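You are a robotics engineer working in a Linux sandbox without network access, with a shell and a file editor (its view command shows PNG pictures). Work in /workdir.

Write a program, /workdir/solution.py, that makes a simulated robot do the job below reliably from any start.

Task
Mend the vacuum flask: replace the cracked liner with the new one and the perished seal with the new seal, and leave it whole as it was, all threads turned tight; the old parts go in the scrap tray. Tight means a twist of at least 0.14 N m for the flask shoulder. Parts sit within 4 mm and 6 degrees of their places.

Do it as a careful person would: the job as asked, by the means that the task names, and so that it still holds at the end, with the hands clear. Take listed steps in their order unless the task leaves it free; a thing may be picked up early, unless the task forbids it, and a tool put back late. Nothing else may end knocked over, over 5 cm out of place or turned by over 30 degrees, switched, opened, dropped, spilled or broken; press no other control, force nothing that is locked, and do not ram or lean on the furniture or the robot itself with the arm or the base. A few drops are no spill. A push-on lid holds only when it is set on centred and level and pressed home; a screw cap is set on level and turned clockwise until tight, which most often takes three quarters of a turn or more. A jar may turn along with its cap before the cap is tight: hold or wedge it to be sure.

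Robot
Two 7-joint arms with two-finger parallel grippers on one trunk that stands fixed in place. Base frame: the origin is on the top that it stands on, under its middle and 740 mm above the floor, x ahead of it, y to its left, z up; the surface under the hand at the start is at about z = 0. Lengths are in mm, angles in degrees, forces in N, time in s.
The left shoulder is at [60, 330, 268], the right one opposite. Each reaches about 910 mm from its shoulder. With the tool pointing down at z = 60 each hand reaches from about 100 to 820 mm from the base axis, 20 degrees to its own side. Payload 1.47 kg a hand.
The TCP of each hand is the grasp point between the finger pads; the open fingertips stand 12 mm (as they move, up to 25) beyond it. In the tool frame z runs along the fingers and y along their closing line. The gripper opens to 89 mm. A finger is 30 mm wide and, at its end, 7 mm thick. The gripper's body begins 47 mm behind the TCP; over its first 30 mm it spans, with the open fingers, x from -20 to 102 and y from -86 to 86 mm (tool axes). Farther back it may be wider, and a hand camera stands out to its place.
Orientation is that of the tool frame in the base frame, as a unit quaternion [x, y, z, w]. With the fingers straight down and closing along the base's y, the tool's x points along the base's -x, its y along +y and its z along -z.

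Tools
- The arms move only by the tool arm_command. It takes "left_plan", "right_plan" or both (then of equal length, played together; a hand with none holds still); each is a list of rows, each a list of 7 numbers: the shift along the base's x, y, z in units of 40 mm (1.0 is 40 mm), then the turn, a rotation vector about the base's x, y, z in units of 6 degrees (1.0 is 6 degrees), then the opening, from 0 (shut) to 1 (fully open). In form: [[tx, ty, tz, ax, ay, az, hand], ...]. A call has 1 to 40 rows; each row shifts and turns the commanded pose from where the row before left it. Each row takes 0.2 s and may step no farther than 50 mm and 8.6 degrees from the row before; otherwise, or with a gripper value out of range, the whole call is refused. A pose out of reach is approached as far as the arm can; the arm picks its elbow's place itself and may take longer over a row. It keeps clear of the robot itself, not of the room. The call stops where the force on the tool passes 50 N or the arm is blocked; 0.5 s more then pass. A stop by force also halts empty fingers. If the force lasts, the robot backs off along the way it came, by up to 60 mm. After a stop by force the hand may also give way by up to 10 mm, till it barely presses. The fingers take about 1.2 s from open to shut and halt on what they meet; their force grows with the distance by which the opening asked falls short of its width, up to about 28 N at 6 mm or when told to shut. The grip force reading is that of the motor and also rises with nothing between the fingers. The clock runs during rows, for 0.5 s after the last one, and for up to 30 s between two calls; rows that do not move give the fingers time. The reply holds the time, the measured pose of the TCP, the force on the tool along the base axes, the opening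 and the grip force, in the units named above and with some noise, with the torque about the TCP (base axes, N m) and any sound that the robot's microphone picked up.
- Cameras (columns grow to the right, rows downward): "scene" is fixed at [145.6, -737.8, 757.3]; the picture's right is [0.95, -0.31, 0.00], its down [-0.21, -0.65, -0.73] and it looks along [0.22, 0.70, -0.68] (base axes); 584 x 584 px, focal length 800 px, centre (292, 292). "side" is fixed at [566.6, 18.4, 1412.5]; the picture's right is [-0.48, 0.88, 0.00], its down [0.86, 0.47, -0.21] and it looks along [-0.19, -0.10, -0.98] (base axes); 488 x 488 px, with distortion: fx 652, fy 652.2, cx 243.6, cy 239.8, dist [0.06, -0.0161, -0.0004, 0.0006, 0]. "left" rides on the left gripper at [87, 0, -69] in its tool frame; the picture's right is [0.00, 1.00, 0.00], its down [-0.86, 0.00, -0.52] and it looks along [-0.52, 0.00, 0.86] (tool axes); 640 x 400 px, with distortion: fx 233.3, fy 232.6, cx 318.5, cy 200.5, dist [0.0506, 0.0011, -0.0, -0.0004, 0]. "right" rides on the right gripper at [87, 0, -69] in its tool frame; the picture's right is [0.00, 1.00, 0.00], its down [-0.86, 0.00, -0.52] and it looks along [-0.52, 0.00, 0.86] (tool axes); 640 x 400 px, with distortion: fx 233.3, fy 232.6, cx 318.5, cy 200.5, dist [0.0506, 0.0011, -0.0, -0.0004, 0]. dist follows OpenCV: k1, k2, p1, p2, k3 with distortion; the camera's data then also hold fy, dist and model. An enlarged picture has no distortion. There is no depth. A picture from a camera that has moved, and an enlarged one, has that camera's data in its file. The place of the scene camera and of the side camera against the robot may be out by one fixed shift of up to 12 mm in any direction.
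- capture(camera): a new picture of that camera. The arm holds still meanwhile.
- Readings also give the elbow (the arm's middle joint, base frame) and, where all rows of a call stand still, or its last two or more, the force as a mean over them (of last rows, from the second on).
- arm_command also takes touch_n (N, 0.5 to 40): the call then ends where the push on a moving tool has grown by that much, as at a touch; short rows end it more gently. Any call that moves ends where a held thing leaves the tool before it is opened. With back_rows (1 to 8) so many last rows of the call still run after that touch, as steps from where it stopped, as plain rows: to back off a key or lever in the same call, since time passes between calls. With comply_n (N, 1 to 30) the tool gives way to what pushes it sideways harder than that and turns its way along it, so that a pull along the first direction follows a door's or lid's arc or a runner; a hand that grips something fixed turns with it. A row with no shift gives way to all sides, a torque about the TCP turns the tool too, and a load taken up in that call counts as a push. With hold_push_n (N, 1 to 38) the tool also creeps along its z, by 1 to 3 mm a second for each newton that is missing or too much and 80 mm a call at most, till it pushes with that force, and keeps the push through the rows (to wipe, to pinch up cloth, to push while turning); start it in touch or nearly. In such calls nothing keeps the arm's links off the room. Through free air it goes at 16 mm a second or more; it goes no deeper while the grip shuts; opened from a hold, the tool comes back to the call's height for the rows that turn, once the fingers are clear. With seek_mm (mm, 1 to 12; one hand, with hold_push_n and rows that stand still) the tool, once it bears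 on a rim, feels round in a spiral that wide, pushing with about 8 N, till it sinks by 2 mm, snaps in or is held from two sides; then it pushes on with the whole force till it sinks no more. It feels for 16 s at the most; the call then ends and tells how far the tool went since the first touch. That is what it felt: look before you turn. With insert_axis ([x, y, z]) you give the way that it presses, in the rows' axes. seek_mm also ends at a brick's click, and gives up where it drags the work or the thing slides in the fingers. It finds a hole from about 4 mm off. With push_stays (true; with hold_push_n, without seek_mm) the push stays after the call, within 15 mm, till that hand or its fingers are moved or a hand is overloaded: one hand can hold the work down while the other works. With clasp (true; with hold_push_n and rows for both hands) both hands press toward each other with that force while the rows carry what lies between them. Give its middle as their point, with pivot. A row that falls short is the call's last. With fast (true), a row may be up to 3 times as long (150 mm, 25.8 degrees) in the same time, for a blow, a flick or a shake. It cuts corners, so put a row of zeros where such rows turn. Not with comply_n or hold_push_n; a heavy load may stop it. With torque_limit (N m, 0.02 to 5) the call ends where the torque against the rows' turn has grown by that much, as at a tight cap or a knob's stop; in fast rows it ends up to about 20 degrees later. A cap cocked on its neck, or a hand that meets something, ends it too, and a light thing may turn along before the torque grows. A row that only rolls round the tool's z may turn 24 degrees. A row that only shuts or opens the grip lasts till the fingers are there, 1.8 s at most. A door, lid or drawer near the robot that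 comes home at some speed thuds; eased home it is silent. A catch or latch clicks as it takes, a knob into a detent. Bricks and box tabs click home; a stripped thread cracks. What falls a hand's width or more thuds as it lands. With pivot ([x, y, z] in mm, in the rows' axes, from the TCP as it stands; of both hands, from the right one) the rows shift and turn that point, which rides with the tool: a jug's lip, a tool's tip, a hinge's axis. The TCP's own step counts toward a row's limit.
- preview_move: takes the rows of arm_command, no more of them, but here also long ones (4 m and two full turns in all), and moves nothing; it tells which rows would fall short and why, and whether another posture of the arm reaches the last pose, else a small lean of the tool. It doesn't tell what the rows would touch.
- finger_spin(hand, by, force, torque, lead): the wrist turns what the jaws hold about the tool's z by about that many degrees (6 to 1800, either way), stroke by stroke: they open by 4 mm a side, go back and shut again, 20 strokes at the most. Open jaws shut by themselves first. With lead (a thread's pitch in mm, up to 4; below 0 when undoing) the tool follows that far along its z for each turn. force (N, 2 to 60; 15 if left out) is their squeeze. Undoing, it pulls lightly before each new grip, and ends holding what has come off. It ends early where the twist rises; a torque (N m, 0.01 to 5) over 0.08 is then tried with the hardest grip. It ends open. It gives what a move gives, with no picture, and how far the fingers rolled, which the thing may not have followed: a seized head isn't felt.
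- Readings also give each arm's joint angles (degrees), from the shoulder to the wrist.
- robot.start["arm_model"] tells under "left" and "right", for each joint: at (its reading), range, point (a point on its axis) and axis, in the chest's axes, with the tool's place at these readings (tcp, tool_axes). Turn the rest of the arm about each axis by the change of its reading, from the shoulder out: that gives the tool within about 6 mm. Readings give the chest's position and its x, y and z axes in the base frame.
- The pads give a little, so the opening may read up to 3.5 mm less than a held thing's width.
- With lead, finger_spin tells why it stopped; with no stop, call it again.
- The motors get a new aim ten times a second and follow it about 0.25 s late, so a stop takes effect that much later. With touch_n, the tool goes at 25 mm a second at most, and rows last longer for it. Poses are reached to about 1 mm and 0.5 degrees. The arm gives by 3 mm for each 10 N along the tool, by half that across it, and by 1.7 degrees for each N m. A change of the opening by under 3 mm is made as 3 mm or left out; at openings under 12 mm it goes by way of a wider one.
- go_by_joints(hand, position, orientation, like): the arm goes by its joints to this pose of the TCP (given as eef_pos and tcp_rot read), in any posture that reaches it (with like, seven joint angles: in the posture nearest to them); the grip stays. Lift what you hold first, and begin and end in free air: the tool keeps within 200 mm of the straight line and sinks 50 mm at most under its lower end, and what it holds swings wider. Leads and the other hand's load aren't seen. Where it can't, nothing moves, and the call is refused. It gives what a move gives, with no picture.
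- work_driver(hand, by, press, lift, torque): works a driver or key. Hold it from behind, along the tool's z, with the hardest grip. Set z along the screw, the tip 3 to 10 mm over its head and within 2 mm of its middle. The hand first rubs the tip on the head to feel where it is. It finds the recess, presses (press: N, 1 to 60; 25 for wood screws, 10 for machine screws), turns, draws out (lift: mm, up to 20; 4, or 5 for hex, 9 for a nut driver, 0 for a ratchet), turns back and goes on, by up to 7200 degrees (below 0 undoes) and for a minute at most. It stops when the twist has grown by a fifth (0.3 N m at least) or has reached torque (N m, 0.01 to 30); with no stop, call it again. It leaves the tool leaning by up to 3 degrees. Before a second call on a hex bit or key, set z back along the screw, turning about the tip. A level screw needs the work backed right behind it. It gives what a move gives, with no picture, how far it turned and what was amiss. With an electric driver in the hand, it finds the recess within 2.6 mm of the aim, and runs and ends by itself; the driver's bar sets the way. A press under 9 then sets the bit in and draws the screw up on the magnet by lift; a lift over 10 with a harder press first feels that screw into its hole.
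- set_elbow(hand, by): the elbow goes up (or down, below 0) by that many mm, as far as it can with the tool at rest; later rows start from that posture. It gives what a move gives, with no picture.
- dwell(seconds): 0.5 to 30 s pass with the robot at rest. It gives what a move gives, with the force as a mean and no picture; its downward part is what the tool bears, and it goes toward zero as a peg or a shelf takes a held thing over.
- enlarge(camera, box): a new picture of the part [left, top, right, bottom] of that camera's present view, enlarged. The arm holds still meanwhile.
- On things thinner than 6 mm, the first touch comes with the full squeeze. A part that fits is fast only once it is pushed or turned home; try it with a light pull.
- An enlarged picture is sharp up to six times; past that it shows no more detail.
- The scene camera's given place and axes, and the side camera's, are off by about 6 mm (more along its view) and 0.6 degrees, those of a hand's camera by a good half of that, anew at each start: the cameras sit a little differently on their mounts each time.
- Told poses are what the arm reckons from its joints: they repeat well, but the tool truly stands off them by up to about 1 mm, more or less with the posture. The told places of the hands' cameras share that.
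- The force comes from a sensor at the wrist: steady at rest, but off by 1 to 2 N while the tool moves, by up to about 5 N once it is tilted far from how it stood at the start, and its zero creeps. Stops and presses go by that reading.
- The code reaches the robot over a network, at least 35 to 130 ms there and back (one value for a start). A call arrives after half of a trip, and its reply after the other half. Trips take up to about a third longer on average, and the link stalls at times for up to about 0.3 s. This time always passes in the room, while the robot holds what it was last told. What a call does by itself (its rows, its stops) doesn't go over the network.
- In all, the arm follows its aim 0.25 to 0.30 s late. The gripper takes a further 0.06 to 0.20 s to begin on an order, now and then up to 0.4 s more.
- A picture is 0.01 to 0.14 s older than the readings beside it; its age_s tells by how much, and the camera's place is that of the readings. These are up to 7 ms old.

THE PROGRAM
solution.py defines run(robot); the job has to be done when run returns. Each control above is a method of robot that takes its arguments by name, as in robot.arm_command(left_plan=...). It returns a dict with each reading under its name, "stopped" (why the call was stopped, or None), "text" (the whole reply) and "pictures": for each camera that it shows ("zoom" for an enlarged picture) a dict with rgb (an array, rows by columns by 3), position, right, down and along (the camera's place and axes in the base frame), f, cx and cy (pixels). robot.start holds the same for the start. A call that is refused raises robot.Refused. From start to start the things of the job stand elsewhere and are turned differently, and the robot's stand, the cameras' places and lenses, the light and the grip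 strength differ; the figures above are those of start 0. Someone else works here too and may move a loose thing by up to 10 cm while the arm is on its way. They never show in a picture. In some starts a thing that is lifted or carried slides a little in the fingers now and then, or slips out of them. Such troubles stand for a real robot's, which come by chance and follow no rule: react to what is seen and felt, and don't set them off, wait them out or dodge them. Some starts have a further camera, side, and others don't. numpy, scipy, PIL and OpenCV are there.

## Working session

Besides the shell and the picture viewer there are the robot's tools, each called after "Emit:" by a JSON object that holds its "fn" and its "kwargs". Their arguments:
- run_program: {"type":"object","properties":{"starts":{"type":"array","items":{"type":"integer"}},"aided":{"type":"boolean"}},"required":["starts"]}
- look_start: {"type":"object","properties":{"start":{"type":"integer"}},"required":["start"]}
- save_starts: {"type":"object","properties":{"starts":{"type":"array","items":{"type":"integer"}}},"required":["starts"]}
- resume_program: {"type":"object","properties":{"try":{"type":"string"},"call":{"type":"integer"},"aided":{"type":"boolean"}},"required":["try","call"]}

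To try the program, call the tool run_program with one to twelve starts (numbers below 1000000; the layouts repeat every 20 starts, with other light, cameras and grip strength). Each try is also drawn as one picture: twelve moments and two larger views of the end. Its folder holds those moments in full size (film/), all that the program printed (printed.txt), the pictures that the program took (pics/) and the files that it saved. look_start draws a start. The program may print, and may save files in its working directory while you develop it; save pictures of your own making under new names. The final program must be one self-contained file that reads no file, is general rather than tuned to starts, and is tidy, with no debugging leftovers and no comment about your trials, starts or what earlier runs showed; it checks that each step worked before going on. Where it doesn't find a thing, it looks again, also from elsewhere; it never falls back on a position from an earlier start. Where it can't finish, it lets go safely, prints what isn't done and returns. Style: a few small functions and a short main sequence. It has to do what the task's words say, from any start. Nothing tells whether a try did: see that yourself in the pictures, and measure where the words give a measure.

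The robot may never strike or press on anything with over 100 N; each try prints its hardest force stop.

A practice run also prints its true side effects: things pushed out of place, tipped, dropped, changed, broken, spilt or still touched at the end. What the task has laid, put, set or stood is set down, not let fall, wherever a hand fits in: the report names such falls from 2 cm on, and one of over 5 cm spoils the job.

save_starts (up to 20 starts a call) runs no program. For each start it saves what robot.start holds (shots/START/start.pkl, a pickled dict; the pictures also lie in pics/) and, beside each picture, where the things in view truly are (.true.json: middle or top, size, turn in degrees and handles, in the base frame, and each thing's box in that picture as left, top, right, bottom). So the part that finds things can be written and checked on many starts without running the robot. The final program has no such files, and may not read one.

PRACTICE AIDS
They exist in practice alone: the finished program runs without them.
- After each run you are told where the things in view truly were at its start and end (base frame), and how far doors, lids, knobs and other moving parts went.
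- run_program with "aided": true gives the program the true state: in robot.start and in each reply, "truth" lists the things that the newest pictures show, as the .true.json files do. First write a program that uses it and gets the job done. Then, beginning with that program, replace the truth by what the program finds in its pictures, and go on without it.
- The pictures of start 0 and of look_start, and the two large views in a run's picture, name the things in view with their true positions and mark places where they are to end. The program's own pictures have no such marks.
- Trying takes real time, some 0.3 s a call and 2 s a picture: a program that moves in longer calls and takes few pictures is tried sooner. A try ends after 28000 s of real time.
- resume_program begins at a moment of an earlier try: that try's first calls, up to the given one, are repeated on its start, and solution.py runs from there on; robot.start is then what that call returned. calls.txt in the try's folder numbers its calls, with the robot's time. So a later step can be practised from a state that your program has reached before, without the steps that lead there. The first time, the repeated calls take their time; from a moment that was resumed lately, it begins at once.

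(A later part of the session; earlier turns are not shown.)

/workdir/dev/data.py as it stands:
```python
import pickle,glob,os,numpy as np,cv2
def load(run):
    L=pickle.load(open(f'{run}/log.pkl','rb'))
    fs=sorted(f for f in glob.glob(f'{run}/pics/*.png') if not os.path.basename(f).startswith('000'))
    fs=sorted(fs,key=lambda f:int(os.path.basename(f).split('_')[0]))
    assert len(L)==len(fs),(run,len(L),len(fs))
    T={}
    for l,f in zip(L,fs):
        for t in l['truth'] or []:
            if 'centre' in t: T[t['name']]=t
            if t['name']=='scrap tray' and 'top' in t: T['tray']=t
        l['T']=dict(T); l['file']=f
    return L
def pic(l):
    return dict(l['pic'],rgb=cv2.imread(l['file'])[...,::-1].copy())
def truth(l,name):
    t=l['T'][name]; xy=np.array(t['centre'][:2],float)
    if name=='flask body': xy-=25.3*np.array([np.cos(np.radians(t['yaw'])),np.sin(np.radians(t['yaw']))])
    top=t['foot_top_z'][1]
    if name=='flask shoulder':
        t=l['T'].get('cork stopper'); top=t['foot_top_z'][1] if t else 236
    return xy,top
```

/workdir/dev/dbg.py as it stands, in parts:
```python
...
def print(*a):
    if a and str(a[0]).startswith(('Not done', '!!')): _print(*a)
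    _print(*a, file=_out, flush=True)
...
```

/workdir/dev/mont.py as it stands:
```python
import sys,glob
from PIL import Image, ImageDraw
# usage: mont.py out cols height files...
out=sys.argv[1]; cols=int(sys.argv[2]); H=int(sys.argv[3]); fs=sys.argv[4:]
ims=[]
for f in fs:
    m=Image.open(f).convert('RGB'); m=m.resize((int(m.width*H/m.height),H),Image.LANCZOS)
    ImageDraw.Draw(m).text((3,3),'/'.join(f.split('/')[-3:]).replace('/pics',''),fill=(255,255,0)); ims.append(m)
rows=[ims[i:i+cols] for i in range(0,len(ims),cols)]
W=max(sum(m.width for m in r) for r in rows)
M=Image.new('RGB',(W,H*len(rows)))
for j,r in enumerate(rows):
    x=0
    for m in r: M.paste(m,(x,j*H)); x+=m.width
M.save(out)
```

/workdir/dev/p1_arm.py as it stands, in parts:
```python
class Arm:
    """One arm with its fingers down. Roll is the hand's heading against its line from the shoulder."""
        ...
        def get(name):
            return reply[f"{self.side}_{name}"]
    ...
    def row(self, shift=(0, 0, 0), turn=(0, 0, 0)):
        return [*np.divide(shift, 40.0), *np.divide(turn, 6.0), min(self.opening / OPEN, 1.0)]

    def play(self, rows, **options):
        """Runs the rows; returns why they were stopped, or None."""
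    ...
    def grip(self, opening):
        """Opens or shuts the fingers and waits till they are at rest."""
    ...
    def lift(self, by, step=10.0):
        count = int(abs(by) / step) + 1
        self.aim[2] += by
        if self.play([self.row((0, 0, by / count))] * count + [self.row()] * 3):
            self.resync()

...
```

```bash
cd /workdir && for s in 0 1 2 3 4 5 7 9 10 11; do echo "== $s"; awk '/STEP scrap_the_seal/{f=1} f' runs/033_start$s/log.txt | awk '/straddle:perished/{g=1} g' | head -14 | cut -c1-165 | sed 's/ j=.*\]//' ; done | grep -v "PULL\|PEAK"
```

```text
== 0
  83 r capture straddle:perished seal
  84  172.3 r 7 {'touch_n': 3.0} p=[354.4, -131.7, 203.3] h=30 F=[0.2, 0.4, 0.1] M=[-0.07, 0.02, 0.0] w=66.8 g=0.0
  85  173.9 r 3  p=[354.4, -131.7, 203.2] h=30 F=[0.13, 0.4, 0.06] M=[-0.06, 0.02, 0.0] w=43.2 g=7.3
  86  175.2 r 3  p=[354.4, -131.7, 203.2] h=30 F=[0.12, 0.41, 0.04] M=[-0.06, 0.03, -0.01] w=43.2 g=7.7
  87  176.3 r 10  p=[354.4, -132.3, 211.2] h=30 F=[0.2, 0.2, -1.6] M=[-0.03, 0.03, -0.01] w=41.2 g=1.4 STOP stopped in row 4 (right han
  88  178.3 r 7  p=[354.4, -132.5, 221.3] h=30 F=[0.27, 0.31, 0.03] M=[-0.07, 0.03, -0.01] w=40.4 g=0.9
  89  179.9 r 3  p=[355.0, -132.6, 222.9] h=30 F=[0.81, -0.54, 1.92] M=[-0.11, 0.0, -0.01] w=21.2 g=27.3
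  90  181.9 r 7  p=[353.9, -132.2, 236.7] h=30 F=[0.13, 0.42, -0.1] M=[-0.07, 0.02, 0.0] w=20.8 g=27.7
  91  183.5 r 5  p=[354.0, -132.4, 300.4] h=30 F=[0.2, 0.5, -0.1] M=[-0.08, 0.03, -0.01] w=20.8 g=27.5
  92  185.9 r 9  p=[392.2, 54.1, 429.3] h=-30 F=[0.3, 0.2, 0.1] M=[-0.03, 0.04, -0.01] w=20.8 g=28.0
  93 r capture look_round:perished seal
== 1
  95 l capture straddle:perished seal
  96  195.0 l 7 {'touch_n': 3.0} p=[232.5, -60.6, 203.0] h=-70 F=[0.0, 0.3, 0.1] M=[-0.04, 0.01, 0.0] w=65.9 g=0.1
  97  196.6 l 3  p=[232.5, -60.6, 203.0] h=-70 F=[0.06, 0.31, 0.08] M=[-0.03, -0.01, 0.0] w=42.4 g=0.4
  98  199.3 l 10  p=[232.6, -60.5, 220.3] h=-70 F=[-0.02, 0.27, 0.03] M=[-0.04, 0.0, 0.0] w=42.4 g=0.7
  99  201.1 l 3  p=[232.9, -60.9, 221.9] h=-70 F=[-0.12, 0.24, 1.82] M=[-0.03, -0.05, 0.0] w=20.4 g=22.0
 100  203.2 l 7  p=[232.6, -60.7, 236.2] h=-70 F=[0.16, 0.11, -0.01] M=[-0.01, 0.03, 0.0] w=20.4 g=22.5
 101  204.7 l 4  p=[232.3, -60.3, 300.0] h=-70 F=[0.0, 0.2, -0.1] M=[-0.02, 0.0, 0.0] w=20.4 g=21.7
 102  207.1 l 9  p=[375.3, 191.2, 429.5] h=-100 F=[-0.1, 0.1, -0.1] M=[-0.02, -0.01, 0.0] w=20.4 g=22.2
 103 l capture look_round:perished seal
      T perished seal [376.0, 191.0, 409.0] yaw -85.0 tilt 1 [402.0, 415.0]
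      T flask leaflet [642.0, 250.0, 133.0] yaw -98.0 tilt 0 [0.0, 265.0]
 104  212.5 l 23  p=[395.2, 309.4, 429.0] h=80 F=[-0.2, 0.1, 0.1] M=[-0.01, -0.03, 0.0] w=20.4 g=21.9
== 2
  87 l capture straddle:perished seal
  88  184.0 l 7 {'touch_n': 3.0} p=[199.2, 68.7, 203.0] h=-60 F=[0.0, 0.0, -0.2] M=[0.01, 0.0, 0.0] w=66.0 g=0.1
  89  185.8 l 3  p=[199.2, 68.7, 203.0] h=-60 F=[-0.03, 0.0, -0.22] M=[-0.01, 0.0, 0.0] w=43.2 g=2.3
  90  187.0 l 3  p=[199.2, 68.7, 203.0] h=-60 F=[-0.01, -0.01, -0.24] M=[0.01, -0.01, 0.0] w=43.2 g=2.5
  91  188.2 l 10  p=[199.2, 68.7, 212.6] h=-60 F=[0.0, 0.1, -0.4] M=[0.0, -0.01, -0.01] w=42.3 g=1.2 STOP stopped in row 4 (left ha
  92  190.0 l 6  p=[198.9, 68.6, 220.8] h=-60 F=[0.22, 0.02, -0.28] M=[0.0, 0.02, -0.02] w=42.8 g=1.6
  93  192.4 l 3  p=[199.0, 66.9, 225.7] h=-60 F=[-1.4, -0.77, 4.84] M=[0.01, 0.13, -0.01] w=0.0 g=17.6
!! setback scrap_the_seal the perished seal is not in the hand
  94  193.4 l 1  p=[199.1, 67.0, 225.5] h=-60 F=[-2.13, -1.12, 6.67] M=[0.02, 0.04, 0.0] w=0.0 g=19.3 STOP stopped in row 1 (left h
  95  195.0 l 3  p=[199.0, 66.9, 225.4] h=-60 F=[0.29, -0.1, -0.22] M=[0.0, 0.05, -0.01] w=16.0 g=0.0
  96  196.8 l 6  p=[199.4, 67.2, 304.3] h=-60 F=[0.3, -0.1, -0.2] M=[0.02, 0.04, -0.02] w=16.0 g=0.2
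== 3
  86 r capture straddle:perished seal
  87  177.3 r 7 {'touch_n': 3.0} p=[325.6, -129.1, 203.0] h=40 F=[0.3, -0.1, 0.0] M=[0.03, 0.04, -0.01] w=67.6 g=0.2
  88  178.9 r 3  p=[325.6, -129.1, 202.9] h=40 F=[0.3, -0.08, 0.03] M=[0.02, 0.05, -0.01] w=43.6 g=4.7
  89  180.1 r 3  p=[325.6, -129.1, 202.9] h=40 F=[0.31, -0.07, 0.0] M=[0.03, 0.04, -0.01] w=43.6 g=4.3
  90  181.2 r 10  p=[325.5, -129.1, 212.9] h=40 F=[0.4, -0.2, -0.2] M=[0.03, 0.06, -0.01] w=41.6 g=0.5 STOP stopped in row 4 (right ha
  91  182.9 r 6  p=[325.6, -128.9, 221.4] h=40 F=[0.33, -0.13, -0.08] M=[0.0, 0.06, -0.01] w=42.0 g=0.8
  92  184.9 r 3  p=[325.7, -128.9, 222.7] h=40 F=[0.38, -0.06, 1.19] M=[0.01, 0.03, -0.01] w=20.8 g=27.3
  93  186.9 r 7  p=[325.2, -129.1, 236.4] h=40 F=[0.4, -0.04, 0.01] M=[0.02, 0.07, -0.01] w=20.8 g=27.8
  94  188.4 r 5  p=[325.8, -129.1, 300.3] h=40 F=[0.2, -0.1, -0.1] M=[0.01, 0.04, -0.01] w=20.8 g=28.0
  95  192.0 r 15  p=[288.1, 114.2, 430.6] h=150 F=[0.4, -0.1, 0.0] M=[0.02, 0.05, -0.02] w=20.8 g=28.2
  96 r capture look_round:perished seal
== 4
  85 l capture straddle:perished seal
!! setback scrap_the_seal the perished seal has been moved
  86  175.2 l 1  p=[305.1, 109.7, 228.4] h=-40 F=[0.38, 0.14, -0.09] M=[-0.03, 0.06, 0.01] w=66.0 g=0.0
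  87  176.9 l 3  p=[305.1, 109.7, 228.3] h=-40 F=[0.36, 0.15, -0.1] M=[-0.03, 0.06, 0.0] w=82.0 g=0.1
  88  178.3 l 4  p=[305.0, 109.9, 300.9] h=-40 F=[0.3, 0.2, -0.1] M=[-0.04, 0.04, 0.0] w=82.0 g=0.0
  89  179.7 l 4  p=[304.8, 109.7, 300.7] h=-40 F=[0.28, 0.15, 0.01] M=[-0.03, 0.04, 0.0] w=82.0 g=0.0
  90  181.5 l 6  p=[338.3, 200.3, 430.6] h=-25 F=[0.0, 0.0, -0.2] M=[0.0, 0.0, 0.0] w=82.0 g=0.0
  91  182.3 l go_by_joints  p=[340.3, 200.2, 430.3] h=-25 F=[0.7, 0.0, 0.0] M=[-0.02, 0.09, 0.0] w=82.0 g=0.1
  92  184.8 l 9  p=[238.6, 52.4, 300.6] h=40 F=[0.5, 0.1, -0.1] M=[-0.02, 0.07, 0.0] w=82.0 g=0.1
  93 l enlarge locate:perished seal
   SIGHT perished seal [307.17, 109.53]
  94  190.1 l 23  p=[376.6, 165.5, 300.3] h=-140 F=[0.1, 0.1, 0.0] M=[-0.02, 0.01, 0.0] w=82.0 g=0.0
== 5
  98 l capture straddle:perished seal
  99  189.7 l 7 {'touch_n': 3.0} p=[121.4, -16.3, 203.1] h=-40 F=[0.2, 0.5, 0.4] M=[-0.07, 0.04, -0.01] w=66.1 g=0.2
 100  191.8 l 3  p=[121.4, -16.3, 203.0] h=-40 F=[0.2, 0.3, 0.61] M=[-0.05, 0.05, -0.01] w=43.2 g=5.5
 101  193.0 l 3  p=[121.3, -16.3, 203.0] h=-40 F=[0.2, 0.26, 0.66] M=[-0.06, 0.04, -0.01] w=43.2 g=5.9
 102  194.0 l 10  p=[121.6, -16.6, 211.1] h=-40 F=[0.2, 0.4, 0.3] M=[-0.06, 0.01, -0.01] w=41.2 g=0.9 STOP stopped in row 4 (left ha
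 103  196.0 l 7  p=[121.7, -16.4, 221.7] h=-40 F=[-0.03, 0.18, 0.39] M=[-0.02, -0.02, -0.01] w=41.2 g=1.5
 104  198.0 l 3  p=[122.4, -16.3, 223.0] h=-40 F=[0.59, 1.16, 2.47] M=[-0.05, -0.01, -0.02] w=22.0 g=28.0
 105  199.7 l 7  p=[121.3, -16.5, 236.2] h=-40 F=[0.11, 0.32, 0.48] M=[-0.05, 0.02, -0.01] w=0.0 g=22.4 STOP stopped in row 7 (left 
!! setback scrap_the_seal the perished seal is not in the hand
 106  200.5 l 1  p=[121.3, -16.5, 236.1] h=-40 F=[0.03, 0.26, 0.43] M=[-0.03, 0.04, -0.01] w=0.0 g=22.8
 107  202.1 l 3  p=[121.3, -16.5, 236.0] h=-40 F=[0.03, 0.26, 0.45] M=[-0.03, 0.02, -0.01] w=15.9 g=0.1
== 7
  90 r capture straddle:perished seal
  91  189.8 r 7 {'touch_n': 3.0} p=[248.8, -37.5, 202.4] h=60 F=[0.0, 0.1, 0.0] M=[-0.01, 0.0, 0.0] w=67.2 g=0.0
  92  191.7 r 3  p=[248.8, -37.5, 202.5] h=60 F=[0.0, 0.08, 0.0] M=[0.0, -0.01, -0.01] w=43.2 g=5.0
  93  193.0 r 3  p=[248.8, -37.5, 202.5] h=60 F=[-0.01, 0.08, 0.04] M=[-0.03, -0.02, -0.01] w=43.2 g=5.0
  94  194.2 r 10  p=[249.1, -36.9, 212.7] h=60 F=[0.1, 0.2, -0.3] M=[-0.04, 0.02, 0.0] w=41.7 g=0.8 STOP stopped in row 4 (right hand
  95  196.1 r 6  p=[249.2, -36.6, 221.1] h=60 F=[-0.08, 0.24, -0.35] M=[-0.03, 0.02, 0.0] w=41.7 g=0.1
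  96  197.9 r 3  p=[249.0, -36.6, 223.0] h=60 F=[-0.12, 0.29, 1.93] M=[-0.02, -0.02, -0.01] w=20.7 g=27.9
  97  200.0 r 7  p=[248.7, -36.8, 236.5] h=60 F=[-0.09, 0.13, -0.32] M=[0.01, 0.01, 0.0] w=20.7 g=27.9
  98  201.6 r 5  p=[249.2, -37.4, 300.7] h=60 F=[0.0, 0.2, -0.4] M=[-0.03, 0.01, 0.0] w=20.7 g=27.6
  99  204.7 r 12  p=[288.2, 113.6, 429.7] h=150 F=[-0.1, 0.2, -0.2] M=[-0.01, 0.0, -0.01] w=20.7 g=28.4
 100 r capture look_round:perished seal
== 9
  92 l capture straddle:perished seal
  93  193.2 l 7 {'touch_n': 3.0} p=[433.3, 99.2, 202.9] h=-140 F=[0.0, 0.2, -0.1] M=[-0.03, 0.0, 0.0] w=66.0 g=0.0
  94  195.4 l 3  p=[433.3, 99.1, 202.9] h=-140 F=[0.04, 0.17, 0.05] M=[-0.05, -0.01, 0.0] w=43.6 g=8.0
  95  196.6 l 3  p=[433.3, 99.1, 202.9] h=-140 F=[0.05, 0.16, 0.14] M=[-0.04, 0.0, 0.0] w=43.6 g=8.0
  96  197.9 l 10  p=[433.9, 99.0, 213.8] h=-140 F=[-0.1, 0.2, -0.3] M=[-0.02, -0.01, 0.0] w=40.8 g=0.3 STOP stopped in row 4 (left ha
  97  199.7 l 6  p=[433.7, 99.1, 221.4] h=-140 F=[-0.12, 0.19, -0.26] M=[-0.02, -0.05, 0.0] w=40.8 g=1.1
  98  201.5 l 3  p=[434.0, 98.7, 222.5] h=-140 F=[-0.21, 0.2, 1.62] M=[-0.02, -0.02, 0.0] w=20.8 g=27.7
  99  203.5 l 7  p=[434.2, 99.1, 236.0] h=-140 F=[-0.21, 0.18, -0.19] M=[-0.04, -0.03, 0.0] w=20.8 g=27.8
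 100  205.2 l 5  p=[433.9, 98.8, 300.3] h=-140 F=[-0.3, 0.0, -0.3] M=[0.01, -0.05, 0.0] w=20.8 g=27.8
 101  207.6 l 9  p=[350.3, 306.0, 430.3] h=-80 F=[0.1, -0.1, -0.4] M=[0.03, 0.0, 0.0] w=20.8 g=27.9
 102 l capture look_round:perished seal
== 10
  86 l capture straddle:perished seal
  87  181.7 l 7 {'touch_n': 3.0} p=[299.7, 99.1, 203.0] h=-40 F=[-0.1, 0.1, 0.0] M=[-0.02, -0.02, 0.0] w=66.0 g=0.2
  88  183.5 l 3  p=[299.7, 99.2, 202.9] h=-40 F=[-0.16, 0.13, 0.0] M=[-0.03, -0.02, -0.01] w=43.2 g=5.3
  89  184.8 l 3  p=[299.7, 99.2, 202.9] h=-40 F=[-0.17, 0.13, 0.0] M=[-0.02, -0.03, 0.0] w=43.2 g=4.7
  90  186.4 l 10  p=[299.6, 98.8, 219.0] h=-40 F=[-0.5, 0.0, -0.2] M=[-0.01, -0.07, -0.01] w=50.8 g=0.8 STOP stopped in row 7 (left 
  91  187.9 l 4  p=[299.6, 99.1, 221.3] h=-40 F=[0.09, 0.13, -0.08] M=[-0.01, 0.01, -0.02] w=41.6 g=0.0
  92  190.3 l 3  p=[300.1, 99.0, 222.3] h=-40 F=[-0.04, 0.57, 3.37] M=[0.05, 0.06, -0.02] w=0.0 g=21.9
!! setback scrap_the_seal the perished seal is not in the hand
  93  191.1 l 1  p=[300.0, 98.9, 222.3] h=-40 F=[0.52, 1.64, 3.36] M=[0.04, 0.06, -0.02] w=0.0 g=21.9
  94  192.8 l 3  p=[299.3, 98.2, 223.1] h=-40 F=[0.15, 0.67, 3.84] M=[0.02, 0.03, -0.01] w=15.6 g=0.1
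  95  194.6 l 6  p=[299.5, 98.9, 299.9] h=-40 F=[0.1, 0.3, 0.0] M=[-0.05, 0.01, -0.01] w=15.9 g=0.1
== 11
  85 r capture straddle:perished seal
  86  169.5 r 7 {'touch_n': 3.0} p=[388.3, -198.7, 202.7] h=20 F=[0.2, 0.3, -0.6] M=[-0.04, 0.03, 0.0] w=67.3 g=0.1
  87  171.1 r 3  p=[388.3, -198.7, 202.6] h=20 F=[0.16, 0.4, -0.63] M=[-0.06, 0.02, 0.0] w=43.7 g=4.3
  88  172.2 r 3  p=[388.3, -198.7, 202.6] h=20 F=[0.18, 0.37, -0.62] M=[-0.03, 0.03, 0.01] w=43.7 g=4.2
  89  173.3 r 10  p=[388.1, -199.1, 209.6] h=20 F=[-0.1, 0.3, -1.5] M=[-0.04, -0.01, 0.0] w=41.5 g=0.7 STOP stopped in row 3 (right h
  90  175.2 r 7  p=[387.7, -198.6, 221.9] h=20 F=[0.1, 0.41, -0.51] M=[-0.06, 0.01, 0.0] w=41.5 g=0.9
  91  177.6 r 3  p=[388.1, -198.4, 222.4] h=20 F=[0.08, 0.43, 1.34] M=[-0.06, 0.0, -0.01] w=21.1 g=22.6
  92  179.5 r 7  p=[388.1, -198.7, 236.6] h=20 F=[-0.1, 0.44, -0.58] M=[-0.06, -0.01, -0.01] w=21.1 g=22.8
  93  181.1 r 5  p=[387.6, -198.5, 300.3] h=20 F=[0.1, 0.4, -0.7] M=[-0.06, 0.01, -0.01] w=21.1 g=22.9
  94  183.4 r 9  p=[394.6, 52.6, 429.7] h=-30 F=[0.0, 0.2, -0.5] M=[-0.03, 0.0, 0.0] w=21.1 g=22.5
  95 r capture look_round:perished seal
```

```bash
cd /workdir && cat dev/e1.py | head -60; echo ------; cat dev/e2.py | head -40; python3 - <<'E'
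import sys; sys.path.insert(0,'dev')
from data import *
L=load('runs/033_start11')
for l in L:
    for t in l['truth'] or []:
        if 'seal' in t['name']: print(l['n'],l['tag'],l['width'],{k:v for k,v in t.items() if k not in('box',)})
E
```

```text
def head(a,lean=0,laz=0):
    R=down(a-180)
    return Rot.from_rotvec(np.radians(lean)*np.array([np.sin(np.radians(laz)),-np.cos(np.radians(laz)),0]))*R
def prev(b,h,p,R,tag):
    d=np.array(p,float)-b.pos(h); a=(R*b.rot(h).inv()).as_rotvec(degrees=True)
    rows=[[0,0,0]+list(a/6)+[1],[d[0]/40,d[1]/40,0,0,0,0,1],[0,0,d[2]/40,0,0,0,1]]
    try:
        r=b.r.preview_move(**{h+'_plan':rows}); print(tag,p,{k:v for k,v in r.items() if k not in('pictures','truth')})
    except b.r.Refused as e: print(tag,'refused',e)
def gbj(b,h,p,R,like):
    try:
        b.call('go_by_joints',hand=h,position=list(map(float,p)),orientation=list(R.as_quat()),like=like); b.show(h,'gbj')
    except b.r.Refused as e: print('refused',e)
def run(robot):
    b=B(robot)
    gbj(b,'left',[200,330,600],head(90),[0,-40,0,80,0,140,-90])
    b.cap('scene')
    h='right'
    gbj(b,h,[300,-150,400],head(37),[37,-20,0,110,0,90,0])
    b.cap('scene'); b.cap('right')
    for a in (37,127,-53):
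        prev(b,h,[169,-246,25],head(a),f'seal {a}')
    prev(b,h,[169,-246,25],head(37,-15,37),f'seal lean')
    prev(b,h,[188,-211,25],head(37),f'seal')
    prev(b,h,[121,-15,200],head(79),f'flask')
    prev(b,h,[319,326,230],head(68),f'tray')
    prev(b,h,[378,326,230],head(68,15,68),f'tray lean')
    b.move(h,[300,-150,350],tail=2)
    for i in range(4): rel(b,h,[0.5,0,0],tail=2)
    for i in range(4): rel(b,h,[-0.5,0,0],tail=2)
    for i in range(4): rel(b,h,[0,0.5,0],tail=2)
    for i in range(4): rel(b,h,[0,0,-0.5],tail=2)
    b.call('dwell',seconds=2); b.show(h)
------


def run(robot):
    right, left = Arm(robot, 'right'), Arm(robot, 'left')
    arm = right
    left.park()
    arm.swing_over(np.array([330., -230.]), 450)
    pics = []
    for xy, rolls in (((350, -230), (-90, 90)), ((330, 70), (90, -90))):
        xy = np.array(xy, float)
        out = np.clip(np.linalg.norm(xy - arm.base), 280, 500); b = arm.bearing(xy)
        for roll in rolls:
            arm.go(arm.base + out * unit(b) + 60 * unit(b + roll), 450, roll, step=48)
            robot.tag = 'survey'
            pics.append(robot.capture(camera='right')['pictures']['right'])
    P = [Part("flask cover", 72, 30, 59, 25, (29.5,), ('green', 0, 26), 171), Part("new liner", 185, 39, 36, 6, (14, 17.5), ('grey', 0, 12), 4), Part("new seal", 12, 22, 44, -13, (14, 22), ('red', 15, 21), 0)]
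    G = patch([350, -50], 450, 2.)
    for p in P:
        p.xy, v = peak(sum(ndimage.maximum_filter(likeness(q, p, G), 5) ** 2 for q in pics), G)
        print('COARSE', p.name, p.xy, round(v, 2), robot.T[p.name]['centre'])
    for p, zs in zip(P, ((370, 450), (290, 400), (290, 400))):
        for z in zs:
            for roll in ((-100, -35, 35, 100) if z == zs[0] else (100, 0, -100)):
                h = arm.bearing(p.xy) + roll
                tcp = p.xy - 87 * unit(h); r = wrap(h - arm.bearing(tcp))
                pts = tcp + np.array([(102, 0), (0, 86), (0, -86), (-55, 0)]) @ np.array([unit(h), unit(h + 90)])
                if abs(r) > 130 or not arm.reaches(tcp, z) or np.linalg.norm(pts, axis=-1).min() < 80 or np.linalg.norm(pts - left.base, axis=-1).min() < 140:
                    continue
                try:
                    arm.go(tcp, z, r, step=45)
                except Unfinished as e:
                    print('!! ', e); continue
                robot.tag = 'nadir:' + p.name
                q = robot.enlarge(camera='right', box=[222, 0, 414, 120])['pictures']['zoom']
                g = patch(p.xy, 50, 0.5)
                xy, v = peak(likeness(q, p, g), g)
                fine = axis_of(q, p, xy)
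                print('NADIR', p.name, z, round(h), np.round(fine, 2).tolist(), xy, round(v, 2), robot.T[p.name]['centre'])
4 look_round:new seal 88.7 {'name': 'new seal', 'centre': [393.0, -413.0, 6.0], 'size': [44.0, 44.0, 12.0], 'yaw': -67.0, 'tilt': 0, 'foot_top_z': [0.0, 12.0]}
6 look_round:new seal 88.7 {'name': 'new seal', 'centre': [393.0, -413.0, 6.0], 'size': [44.0, 44.0, 12.0], 'yaw': -67.0, 'tilt': 0, 'foot_top_z': [0.0, 12.0]}
8 look_round:new seal 88.7 {'name': 'new seal', 'centre': [393.0, -413.0, 6.0], 'size': [44.0, 44.0, 12.0], 'yaw': -67.0, 'tilt': 0, 'foot_top_z': [0.0, 12.0]}
10 look_round:new seal 88.7 {'name': 'new seal', 'centre': [393.0, -413.0, 6.0], 'size': [44.0, 44.0, 12.0], 'yaw': -67.0, 'tilt': 0, 'foot_top_z': [0.0, 12.0]}
14 locate:flask cover 88.7 {'name': 'new seal', 'centre': [393.0, -413.0, 6.0], 'size': [44.0, 44.0, 12.0], 'yaw': -67.0, 'tilt': 0, 'foot_top_z': [0.0, 12.0]}
16 locate:flask cover 88.7 {'name': 'new seal', 'centre': [393.0, -413.0, 6.0], 'size': [44.0, 44.0, 12.0], 'yaw': -67.0, 'tilt': 0, 'foot_top_z': [0.0, 12.0]}
18 locate:flask cover 88.7 {'name': 'new seal', 'centre': [393.0, -413.0, 6.0], 'size': [44.0, 44.0, 12.0], 'yaw': -67.0, 'tilt': 0, 'foot_top_z': [0.0, 12.0]}
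21 straddle:flask cover 80.9 {'name': 'new seal', 'centre': [393.0, -413.0, 6.0], 'size': [44.0, 44.0, 12.0], 'yaw': -67.0, 'tilt': 0, 'foot_top_z': [0.0, 12.0]}
34 confirm:flask cover 75.6 {'name': 'new seal', 'centre': [393.0, -413.0, 6.0], 'size': [44.0, 44.0, 12.0], 'yaw': -67.0, 'tilt': 0, 'foot_top_z': [0.0, 12.0]}
38 locate:flask shoulder 75.6 {'name': 'new seal', 'centre': [393.0, -413.0, 6.0], 'size': [44.0, 44.0, 12.0], 'yaw': -67.0, 'tilt': 0, 'foot_top_z': [0.0, 12.0]}
40 locate:flask shoulder 75.6 {'name': 'new seal', 'centre': [393.0, -413.0, 6.0], 'size': [44.0, 44.0, 12.0], 'yaw': -67.0, 'tilt': 0, 'foot_top_z': [0.0, 12.0]}
43 straddle:flask shoulder 72.5 {'name': 'new seal', 'centre': [393.0, -413.0, 6.0], 'size': [44.0, 44.0, 12.0], 'yaw': -67.0, 'tilt': 0, 'foot_top_z': [0.0, 12.0]}
76 confirm:flask shoulder 67.3 {'name': 'new seal', 'centre': [393.0, -413.0, 6.0], 'size': [44.0, 44.0, 12.0], 'yaw': -67.0, 'tilt': 0, 'foot_top_z': [0.0, 12.0]}
80 locate:perished seal 67.3 {'name': 'new seal', 'centre': [393.0, -413.0, 6.0], 'size': [44.0, 44.0, 12.0], 'yaw': -67.0, 'tilt': 0, 'foot_top_z': [0.0, 12.0]}
80 locate:perished seal 67.3 {'name': 'perished seal', 'centre': [389.0, -198.0, 192.0], 'size': [44.0, 44.0, 12.0], 'yaw': -76.0, 'tilt': 0, 'foot_top_z': [186.0, 198.0]}
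82 locate:perished seal 67.3 {'name': 'new seal', 'centre': [393.0, -413.0, 6.0], 'size': [44.0, 44.0, 12.0], 'yaw': -67.0, 'tilt': 0, 'foot_top_z': [0.0, 12.0]}
82 locate:perished seal 67.3 {'name': 'perished seal', 'centre': [389.0, -198.0, 192.0], 'size': [44.0, 44.0, 12.0], 'yaw': -76.0, 'tilt': 0, 'foot_top_z': [186.0, 198.0]}
85 straddle:perished seal 67.3 {'name': 'new seal', 'centre': [393.0, -413.0, 6.0], 'size': [44.0, 44.0, 12.0], 'yaw': -67.0, 'tilt': 0, 'foot_top_z': [0.0, 12.0]}
85 straddle:perished seal 67.3 {'name': 'perished seal', 'centre': [389.0, -198.0, 192.0], 'size': [44.0, 44.0, 12.0], 'yaw': -76.0, 'tilt': 0, 'foot_top_z': [186.0, 198.0]}
95 look_round:perished seal 21.1 {'name': 'new seal', 'centre': [393.0, -413.0, 6.0], 'size': [44.0, 44.0, 12.0], 'yaw': -67.0, 'tilt': 0, 'foot_top_z': [0.0, 12.0]}
95 look_round:perished seal 21.1 {'name': 'perished seal', 'centre': [396.0, 52.0, 408.0], 'size': [44.0, 44.0, 12.0], 'yaw': -126.0, 'tilt': 0, 'foot_top_z': [402.0, 414.0]}
97 look_round:perished seal 21.1 {'name': 'new seal', 'centre': [393.0, -413.0, 6.0], 'size': [44.0, 44.0, 12.0], 'yaw': -67.0, 'tilt': 0, 'foot_top_z': [0.0, 12.0]}
97 look_round:perished seal 21.1 {'name': 'perished seal', 'centre': [290.0, 112.0, 408.0], 'size': [44.0, 44.0, 12.0], 'yaw': 53.0, 'tilt': 0, 'foot_top_z': [402.0, 414.0]}
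106 confirm:perished seal 60.5 {'name': 'new seal', 'centre': [393.0, -413.0, 6.0], 'size': [44.0, 44.0, 12.0], 'yaw': -67.0, 'tilt': 0, 'foot_top_z': [0.0, 12.0]}
106 confirm:perished seal 60.5 {'name': 'perished seal', 'centre': [431.0, 159.0, 10.0], 'size': [44.0, 44.0, 12.0], 'yaw': -47.0, 'tilt': 0, 'foot_top_z': [4.0, 16.0]}
110 locate:cracked liner 60.5 {'name': 'new seal', 'centre': [393.0, -413.0, 6.0], 'size': [44.0, 44.0, 12.0], 'yaw': -67.0, 'tilt': 0, 'foot_top_z': [0.0, 12.0]}
110 locate:cracked liner 60.5 {'name': 'perished seal', 'centre': [431.0, 159.0, 10.0], 'size': [44.0, 44.0, 12.0], 'yaw': -47.0, 'tilt': 0, 'foot_top_z': [4.0, 16.0]}
112 locate:cracked liner 60.5 {'name': 'new seal', 'centre': [393.0, -413.0, 6.0], 'size': [44.0, 44.0, 12.0], 'yaw': -67.0, 'tilt': 0, 'foot_top_z': [0.0, 12.0]}
112 locate:cracked liner 60.5 {'name': 'perished seal', 'centre': [431.0, 159.0, 10.0], 'size': [44.0, 44.0, 12.0], 'yaw': -47.0, 'tilt': 0, 'foot_top_z': [4.0, 16.0]}
115 straddle:cracked liner 57.7 {'name': 'new seal', 'centre': [393.0, -413.0, 6.0], 'size': [44.0, 44.0, 12.0], 'yaw': -67.0, 'tilt': 0, 'foot_top_z': [0.0, 12.0]}
121 look_round:cracked liner 35.6 {'name': 'new seal', 'centre': [393.0, -413.0, 6.0], 'size': [44.0, 44.0, 12.0], 'yaw': -67.0, 'tilt': 0, 'foot_top_z': [0.0, 12.0]}
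121 look_round:cracked liner 35.6 {'name': 'perished seal', 'centre': [431.0, 159.0, 10.0], 'size': [44.0, 44.0, 12.0], 'yaw': -47.0, 'tilt': 0, 'foot_top_z': [4.0, 16.0]}
123 look_round:cracked liner 35.6 {'name': 'new seal', 'centre': [393.0, -413.0, 6.0], 'size': [44.0, 44.0, 12.0], 'yaw': -67.0, 'tilt': 0, 'foot_top_z': [0.0, 12.0]}
123 look_round:cracked liner 35.6 {'name': 'perished seal', 'centre': [431.0, 159.0, 10.0], 'size': [44.0, 44.0, 12.0], 'yaw': -47.0, 'tilt': 0, 'foot_top_z': [4.0, 16.0]}
132 confirm:cracked liner 52.4 {'name': 'new seal', 'centre': [393.0, -413.0, 6.0], 'size': [44.0, 44.0, 12.0], 'yaw': -67.0, 'tilt': 0, 'foot_top_z': [0.0, 12.0]}
132 confirm:cracked liner 52.4 {'name': 'perished seal', 'centre': [431.0, 159.0, 10.0], 'size': [44.0, 44.0, 12.0], 'yaw': -47.0, 'tilt': 0, 'foot_top_z': [4.0, 16.0]}
136 locate:new liner 52.4 {'name': 'new seal', 'centre': [393.0, -413.0, 6.0], 'size': [44.0, 44.0, 12.0], 'yaw': -67.0, 'tilt': 0, 'foot_top_z': [0.0, 12.0]}
136 locate:new liner 52.4 {'name': 'perished seal', 'centre': [431.0, 159.0, 10.0], 'size': [44.0, 44.0, 12.0], 'yaw': -47.0, 'tilt': 0, 'foot_top_z': [4.0, 16.0]}
138 locate:new liner 52.4 {'name': 'new seal', 'centre': [393.0, -413.0, 6.0], 'size': [44.0, 44.0, 12.0], 'yaw': -67.0, 'tilt': 0, 'foot_top_z': [0.0, 12.0]}
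138 locate:new liner 52.4 {'name': 'perished seal', 'centre': [431.0, 159.0, 10.0], 'size': [44.0, 44.0, 12.0], 'yaw': -47.0, 'tilt': 0, 'foot_top_z': [4.0, 16.0]}
142 straddle:new liner 58.3 {'name': 'new seal', 'centre': [393.0, -413.0, 6.0], 'size': [44.0, 44.0, 12.0], 'yaw': -67.0, 'tilt': 0, 'foot_top_z': [0.0, 12.0]}
142 straddle:new liner 58.3 {'name': 'perished seal', 'centre': [431.0, 159.0, 10.0], 'size': [44.0, 44.0, 12.0], 'yaw': -47.0, 'tilt': 0, 'foot_top_z': [4.0, 16.0]}
150 locate:flask body 35.3 {'name': 'new seal', 'centre': [393.0, -413.0, 6.0], 'size': [44.0, 44.0, 12.0], 'yaw': -67.0, 'tilt': 0, 'foot_top_z': [0.0, 12.0]}
150 locate:flask body 35.3 {'name': 'perished seal', 'centre': [431.0, 159.0, 10.0], 'size': [44.0, 44.0, 12.0], 'yaw': -47.0, 'tilt': 0, 'foot_top_z': [4.0, 16.0]}
152 locate:flask body 35.3 {'name': 'new seal', 'centre': [393.0, -413.0, 6.0], 'size': [44.0, 44.0, 12.0], 'yaw': -67.0, 'tilt': 0, 'foot_top_z': [0.0, 12.0]}
152 locate:flask body 35.3 {'name': 'perished seal', 'centre': [431.0, 159.0, 10.0], 'size': [44.0, 44.0, 12.0], 'yaw': -47.0, 'tilt': 0, 'foot_top_z': [4.0, 16.0]}
163 confirm:new liner 51.5 {'name': 'new seal', 'centre': [393.0, -413.0, 6.0], 'size': [44.0, 44.0, 12.0], 'yaw': -67.0, 'tilt': 0, 'foot_top_z': [0.0, 12.0]}
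163 confirm:new liner 51.5 {'name': 'perished seal', 'centre': [431.0, 159.0, 10.0], 'size': [44.0, 44.0, 12.0], 'yaw': -47.0, 'tilt': 0, 'foot_top_z': [4.0, 16.0]}
168 locate:new seal 51.5 {'name': 'new seal', 'centre': [393.0, -413.0, 6.0], 'size': [44.0, 44.0, 12.0], 'yaw': -67.0, 'tilt': 0, 'foot_top_z': [0.0, 12.0]}
168 locate:new seal 51.5 {'name': 'perished seal', 'centre': [431.0, 159.0, 10.0], 'size': [44.0, 44.0, 12.0], 'yaw': -47.0, 'tilt': 0, 'foot_top_z': [4.0, 16.0]}
170 locate:new seal 51.5 {'name': 'new seal', 'centre': [393.0, -413.0, 6.0], 'size': [44.0, 44.0, 12.0], 'yaw': -67.0, 'tilt': 0, 'foot_top_z': [0.0, 12.0]}
170 locate:new seal 51.5 {'name': 'perished seal', 'centre': [431.0, 159.0, 10.0], 'size': [44.0, 44.0, 12.0], 'yaw': -47.0, 'tilt': 0, 'foot_top_z': [4.0, 16.0]}
173 straddle:new seal 65.7 {'name': 'new seal', 'centre': [393.0, -413.0, 6.0], 'size': [44.0, 44.0, 12.0], 'yaw': -67.0, 'tilt': 0, 'foot_top_z': [0.0, 12.0]}
180 locate:new liner 21.1 {'name': 'new seal', 'centre': [401.0, -281.0, 280.0], 'size': [44.0, 44.0, 12.0], 'yaw': 45.0, 'tilt': 0, 'foot_top_z': [274.0, 286.0]}
182 locate:new liner 21.1 {'name': 'new seal', 'centre': [377.0, -115.0, 281.0], 'size': [44.0, 44.0, 12.0], 'yaw': -131.0, 'tilt': 0, 'foot_top_z': [274.0, 287.0]}
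195 confirm:new seal 27.6 {'name': 'new seal', 'centre': [387.0, -198.0, 192.0], 'size': [44.0, 44.0, 12.0], 'yaw': -29.0, 'tilt': 0, 'foot_top_z': [186.0, 198.0]}
199 locate:flask shoulder 27.6 {'name': 'new seal', 'centre': [387.0, -198.0, 192.0], 'size': [44.0, 44.0, 12.0], 'yaw': -29.0, 'tilt': 0, 'foot_top_z': [186.0, 198.0]}
201 locate:flask shoulder 27.6 {'name': 'new seal', 'centre': [387.0, -198.0, 192.0], 'size': [44.0, 44.0, 12.0], 'yaw': -29.0, 'tilt': 0, 'foot_top_z': [186.0, 198.0]}
204 straddle:flask shoulder 73.5 {'name': 'new seal', 'centre': [387.0, -198.0, 192.0], 'size': [44.0, 44.0, 12.0], 'yaw': -29.0, 'tilt': 0, 'foot_top_z': [186.0, 198.0]}
210 locate:new seal 50.8 {'name': 'new seal', 'centre': [387.0, -198.0, 192.0], 'size': [44.0, 44.0, 12.0], 'yaw': -29.0, 'tilt': 0, 'foot_top_z': [186.0, 198.0]}
212 locate:new seal 50.8 {'name': 'new seal', 'centre': [387.0, -198.0, 192.0], 'size': [44.0, 44.0, 12.0], 'yaw': -29.0, 'tilt': 0, 'foot_top_z': [186.0, 198.0]}
257 locate:flask cover 27.9 {'name': 'new seal', 'centre': [389.0, -197.0, 192.0], 'size': [44.0, 44.0, 12.0], 'yaw': -53.0, 'tilt': 0, 'foot_top_z': [186.0, 198.0]}
259 locate:flask cover 27.9 {'name': 'new seal', 'centre': [389.0, -197.0, 192.0], 'size': [44.0, 44.0, 12.0], 'yaw': -53.0, 'tilt': 0, 'foot_top_z': [186.0, 198.0]}
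262 straddle:flask cover 80.9 {'name': 'new seal', 'centre': [389.0, -197.0, 192.0], 'size': [44.0, 44.0, 12.0], 'yaw': -53.0, 'tilt': 0, 'foot_top_z': [186.0, 198.0]}
268 locate:flask shoulder 58.3 {'name': 'new seal', 'centre': [389.0, -197.0, 192.0], 'size': [44.0, 44.0, 12.0], 'yaw': -53.0, 'tilt': 0, 'foot_top_z': [186.0, 198.0]}
271 locate:flask shoulder 58.3 {'name': 'new seal', 'centre': [389.0, -197.0, 192.0], 'size': [44.0, 44.0, 12.0], 'yaw': -53.0, 'tilt': 0, 'foot_top_z': [186.0, 198.0]}
289 confirm:flask cover 27.9 {'name': 'new seal', 'centre': [389.0, -197.0, 192.0], 'size': [44.0, 44.0, 12.0], 'yaw': -52.0, 'tilt': 0, 'foot_top_z': [186.0, 198.0]}
```

```bash
cd /workdir && cat > dev/elib.py <<'E'


def proj(p, X):
    r = np.array(X, float) - p['position']; d = r @ p['along']
    return p['cx'] + p['f'] * (r @ p['right']) / d, p['cy'] + p['f'] * (r @ p['down']) / d
_scene = [None]
def peek(robot, arm, name, tag='', own=True, scene=True, at=None):
    if scene:
        if _scene[0] is None: _scene[0] = robot.capture(camera='scene')['pictures']['scene']
        u, v = proj(_scene[0], at if at is not None else np.r_[arm.pos[:2], 198])
        robot.enlarge(camera='scene', box=[int(u - 45), int(v - 35), int(u + 45), int(v + 35)])
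    if own: robot.enlarge(camera=arm.side, box=[246, 215, 390, 340])
    t = robot.T.get(name)
    print('>>', tag, 'z', arm.pos[2], 'w', arm.width, 'g', arm.squeeze, 'Fz', arm.push, t and (t['centre'], t['tilt'], t['foot_top_z']))
E
cat > dev/e3.py <<'E'


def run(robot):
    arm = Arm(robot, 'left'); N = 'perished seal'
    arm.opening = 66
    peek(robot, arm, N, 'open')
    arm.grip(41.6); peek(robot, arm, N, 'pinch')
    for i in range(9):
        arm.lift(2, step=3); peek(robot, arm, N, f'lift{i}')
    for w in (38, 34, 30, 26, 22):
        arm.grip(w); peek(robot, arm, N, f'w{w}')
E
cat > dev/x.sh <<'E'
#!/bin/bash
cd /workdir; cat dev/p0_head.py dev/p2_see.py dev/p1_arm.py dev/p3_job.py dev/elib.py $1 dev/dbg.py > solution.py
E
sed -i "s/startswith(('Not done', '!!'))/startswith(('Not done', '!!', '>>'))/" dev/dbg.py; dev/x.sh dev/e3.py
```

```text
(no output)
```

Emit:
{"fn": "resume_program", "kwargs": {"try": "033_start2", "call": 88, "aided": true}}

```text
start 2: the program ran to its end; ended at 209 s after 49 calls; force stops 0; side effects: old seal is still touched; picture: runs/034_start2/film.png
truly, at the start (base frame, mm): flask body middle [181.0, 50.0, 68.0], turned -130.0 degrees; new liner middle [327.0, -299.0, 96.0], turned -99.0 degrees; new seal middle [323.0, 84.0, 6.0], turned 155.0 degrees; flask cover middle [198.0, 70.0, 207.0], turned -130.0 degrees; flask shoulder middle [198.0, 70.0, 166.0], turned -130.0 degrees; scrap tray top [283.0, 250.0, 4.0], turned 90.0 degrees; scrap tray middle [283.0, 250.0, 18.0], turned -90.0 degrees
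truly, at the end (base frame, mm): flask body middle [191.0, 47.0, 68.0], turned -111.0 degrees; new liner middle [327.0, -299.0, 96.0], turned -99.0 degrees; new seal middle [323.0, 84.0, 6.0], turned 155.0 degrees; pouring ring middle [489.0, -184.0, 88.0], turned 49.0 degrees; cork stopper middle [489.0, -184.0, 84.0], turned 49.0 degrees; flask cover middle [311.0, -84.0, 36.0], turned -130.0 degrees; flask shoulder middle [489.0, -184.0, 43.0], turned 49.0 degrees; cracked liner middle [201.0, 71.0, 103.0], turned -111.0 degrees; perished seal middle [204.0, 72.0, 193.0], turned -107.0 degrees; scrap tray top [283.0, 250.0, 4.0], turned 90.0 degrees; scrap tray middle [283.0, 250.0, 18.0], turned -90.0 degrees; flask leaflet middle [518.0, 139.0, 133.0], turned -91.0 degrees; liner carton middle [327.0, -299.0, 25.0], turned -99.0 degrees
>> open z 203.0 w 66.0 g 0.1 Fz -0.2 ([199.0, 70.0, 192.0], 0, [186.0, 198.0])
>> pinch z 203.2 w 43.2 g 2.2 Fz -0.15 ([199.0, 70.0, 192.0], 0, [186.0, 198.0])
>> lift0 z 205.1 w 43.2 g 2.5 Fz -0.3 ([199.0, 70.0, 194.0], 1, [187.0, 200.0])
>> lift1 z 207.0 w 43.2 g 3.5 Fz -0.43 ([199.0, 70.0, 194.0], 1, [188.0, 201.0])
>> lift2 z 209.0 w 43.2 g 2.4 Fz -0.65 ([199.0, 70.0, 194.0], 2, [187.0, 201.0])
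>> lift3 z 210.9 w 43.5 g 3.4 Fz -0.62 ([199.0, 70.0, 194.0], 3, [187.0, 202.0])
>> lift4 z 213.1 w 43.5 g 3.9 Fz -0.36 ([199.0, 70.0, 194.0], 2, [187.0, 201.0])
>> lift5 z 214.7 w 43.2 g 3.0 Fz -0.28 ([199.0, 70.0, 194.0], 1, [187.0, 200.0])
>> lift6 z 216.7 w 43.2 g 4.2 Fz -0.09 ([199.0, 70.0, 194.0], 1, [187.0, 201.0])
>> lift7 z 218.8 w 43.2 g 2.7 Fz -0.06 ([199.0, 70.0, 193.0], 1, [187.0, 200.0])
>> lift8 z 220.5 w 43.2 g 2.7 Fz -0.12 ([199.0, 70.0, 194.0], 1, [187.0, 201.0])
>> w38 z 221.7 w 38.8 g 2.1 Fz 1.74 ([199.0, 70.0, 192.0], 0, [186.0, 198.0])
>> w34 z 222.6 w 34.0 g 0.3 Fz 3.69 ([200.0, 70.0, 192.0], 0, [186.0, 198.0])
>> w30 z 223.0 w 29.9 g 1.0 Fz 1.08 ([201.0, 71.0, 192.0], 1, [186.0, 199.0])
>> w26 z 223.7 w 26.4 g 0.8 Fz 1.51 ([203.0, 72.0, 192.0], 1, [186.0, 199.0])
>> w22 z 224.2 w 22.8 g 1.0 Fz 3.1 ([204.0, 72.0, 193.0], 1, [186.0, 200.0])
```

```bash
cd /workdir && ls runs/034_start2/pics | head -50 | tr '\n' ' '; python3 dev/mont.py /tmp/m.png 4 300 $(ls runs/034_start2/pics/*zoom*.png | sed -n '1,4p;9,10p;21,22p;23,26p;29,32p')
```

```text
114_scene.json 114_scene.png 115_zoom.json 115_zoom.png 116_zoom.json 116_zoom.png 119_zoom.json 119_zoom.png 120_zoom.json 120_zoom.png 122_zoom.json 122_zoom.png 123_zoom.json 123_zoom.png 125_zoom.json 125_zoom.png 126_zoom.json 126_zoom.png 128_zoom.json 128_zoom.png 129_zoom.json 129_zoom.png 131_zoom.json 131_zoom.png 133_zoom.json 133_zoom.png 135_zoom.json 135_zoom.png 136_zoom.json 136_zoom.png 138_zoom.json 138_zoom.png 139_zoom.json 139_zoom.png 141_zoom.json 141_zoom.png 142_zoom.json 142_zoom.png 144_zoom.json 144_zoom.png 145_zoom.json 145_zoom.png 147_zoom.json 147_zoom.png 148_zoom.json 148_zoom.png 150_zoom.json 150_zoom.png 151_zoom.json 151_zoom.png 
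```

View /tmp/m.png

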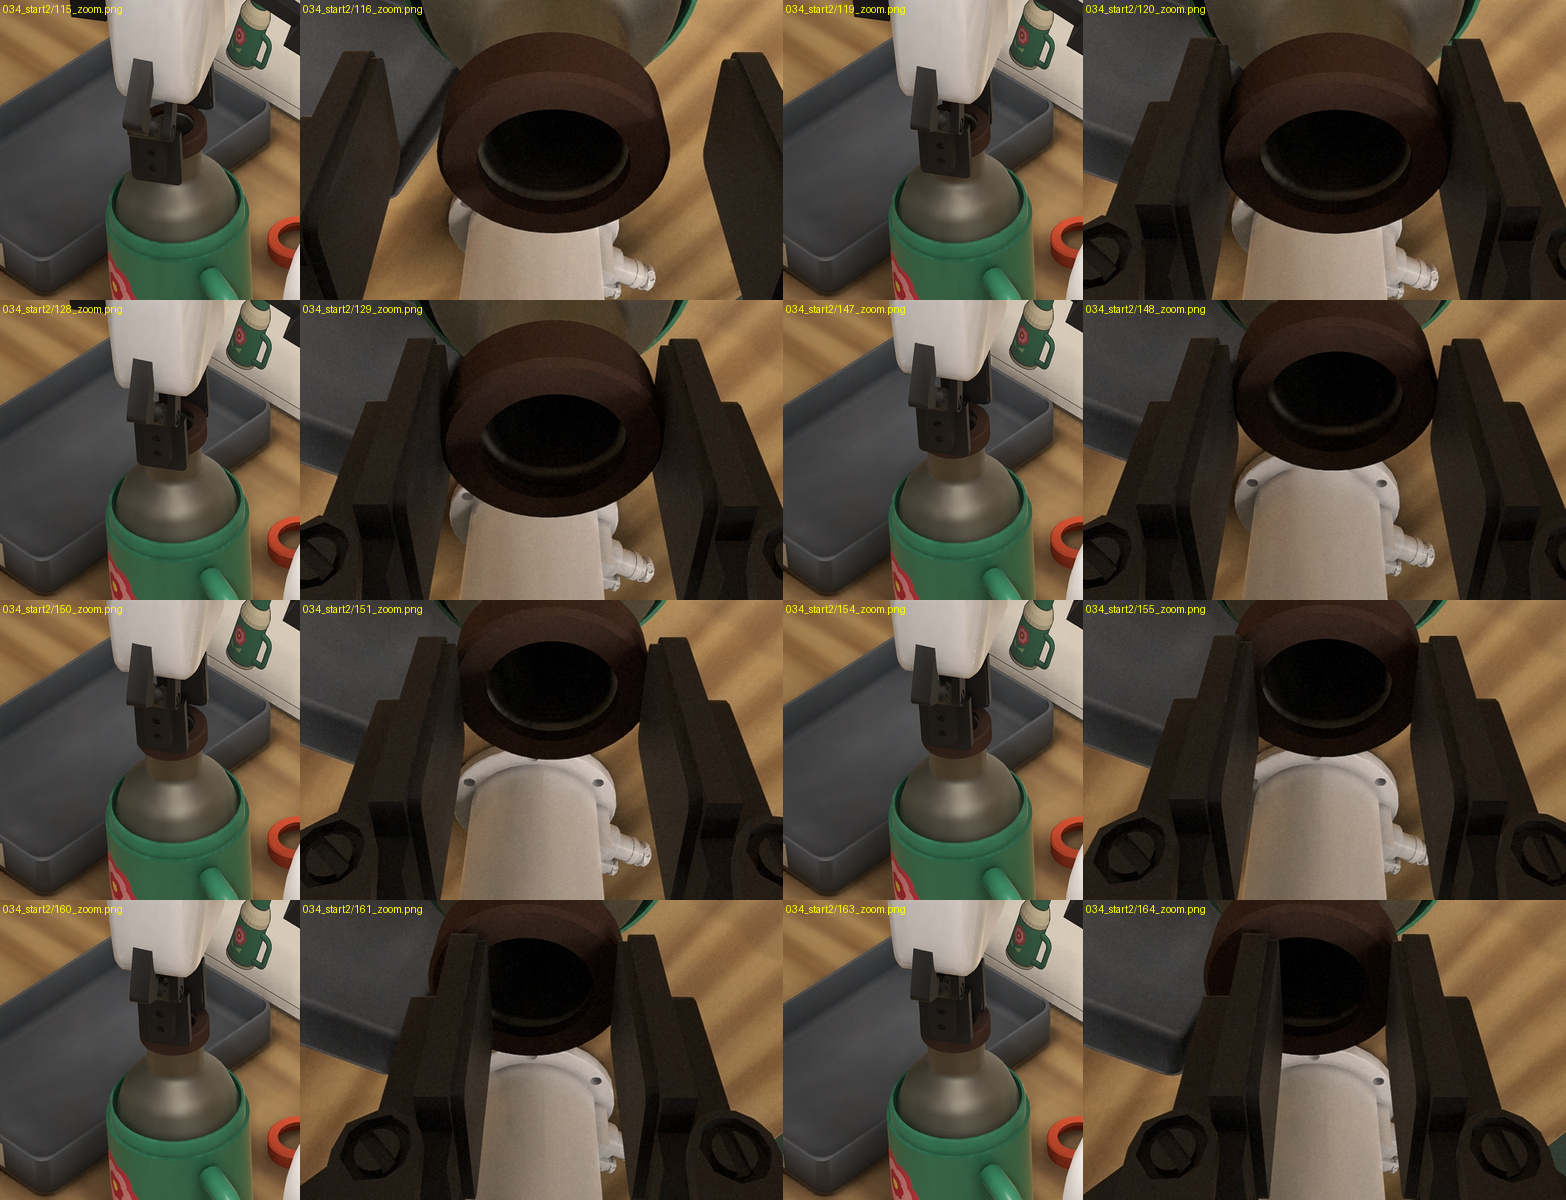

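```bash
cd /workdir && cat > dev/e4.py <<'E'


def run(robot):
    arm = Arm(robot, 'right'); N = 'new seal'
    arm.opening = 66
    for w in (43, 41.6, 40, 38, 36, 33, 30, 26, 22, 18, 0):
        arm.grip(w); arm.play([arm.row()] * 3); a = (arm.width, arm.squeeze)
        arm.lift(10, step=3); peek(robot, arm, N, f'ask {w} {a}', scene=False)
        arm.lift(-10, step=3)
        if w > 36: arm.grip(50)
E
dev/x.sh dev/e4.py
```

```text
(no output)
```

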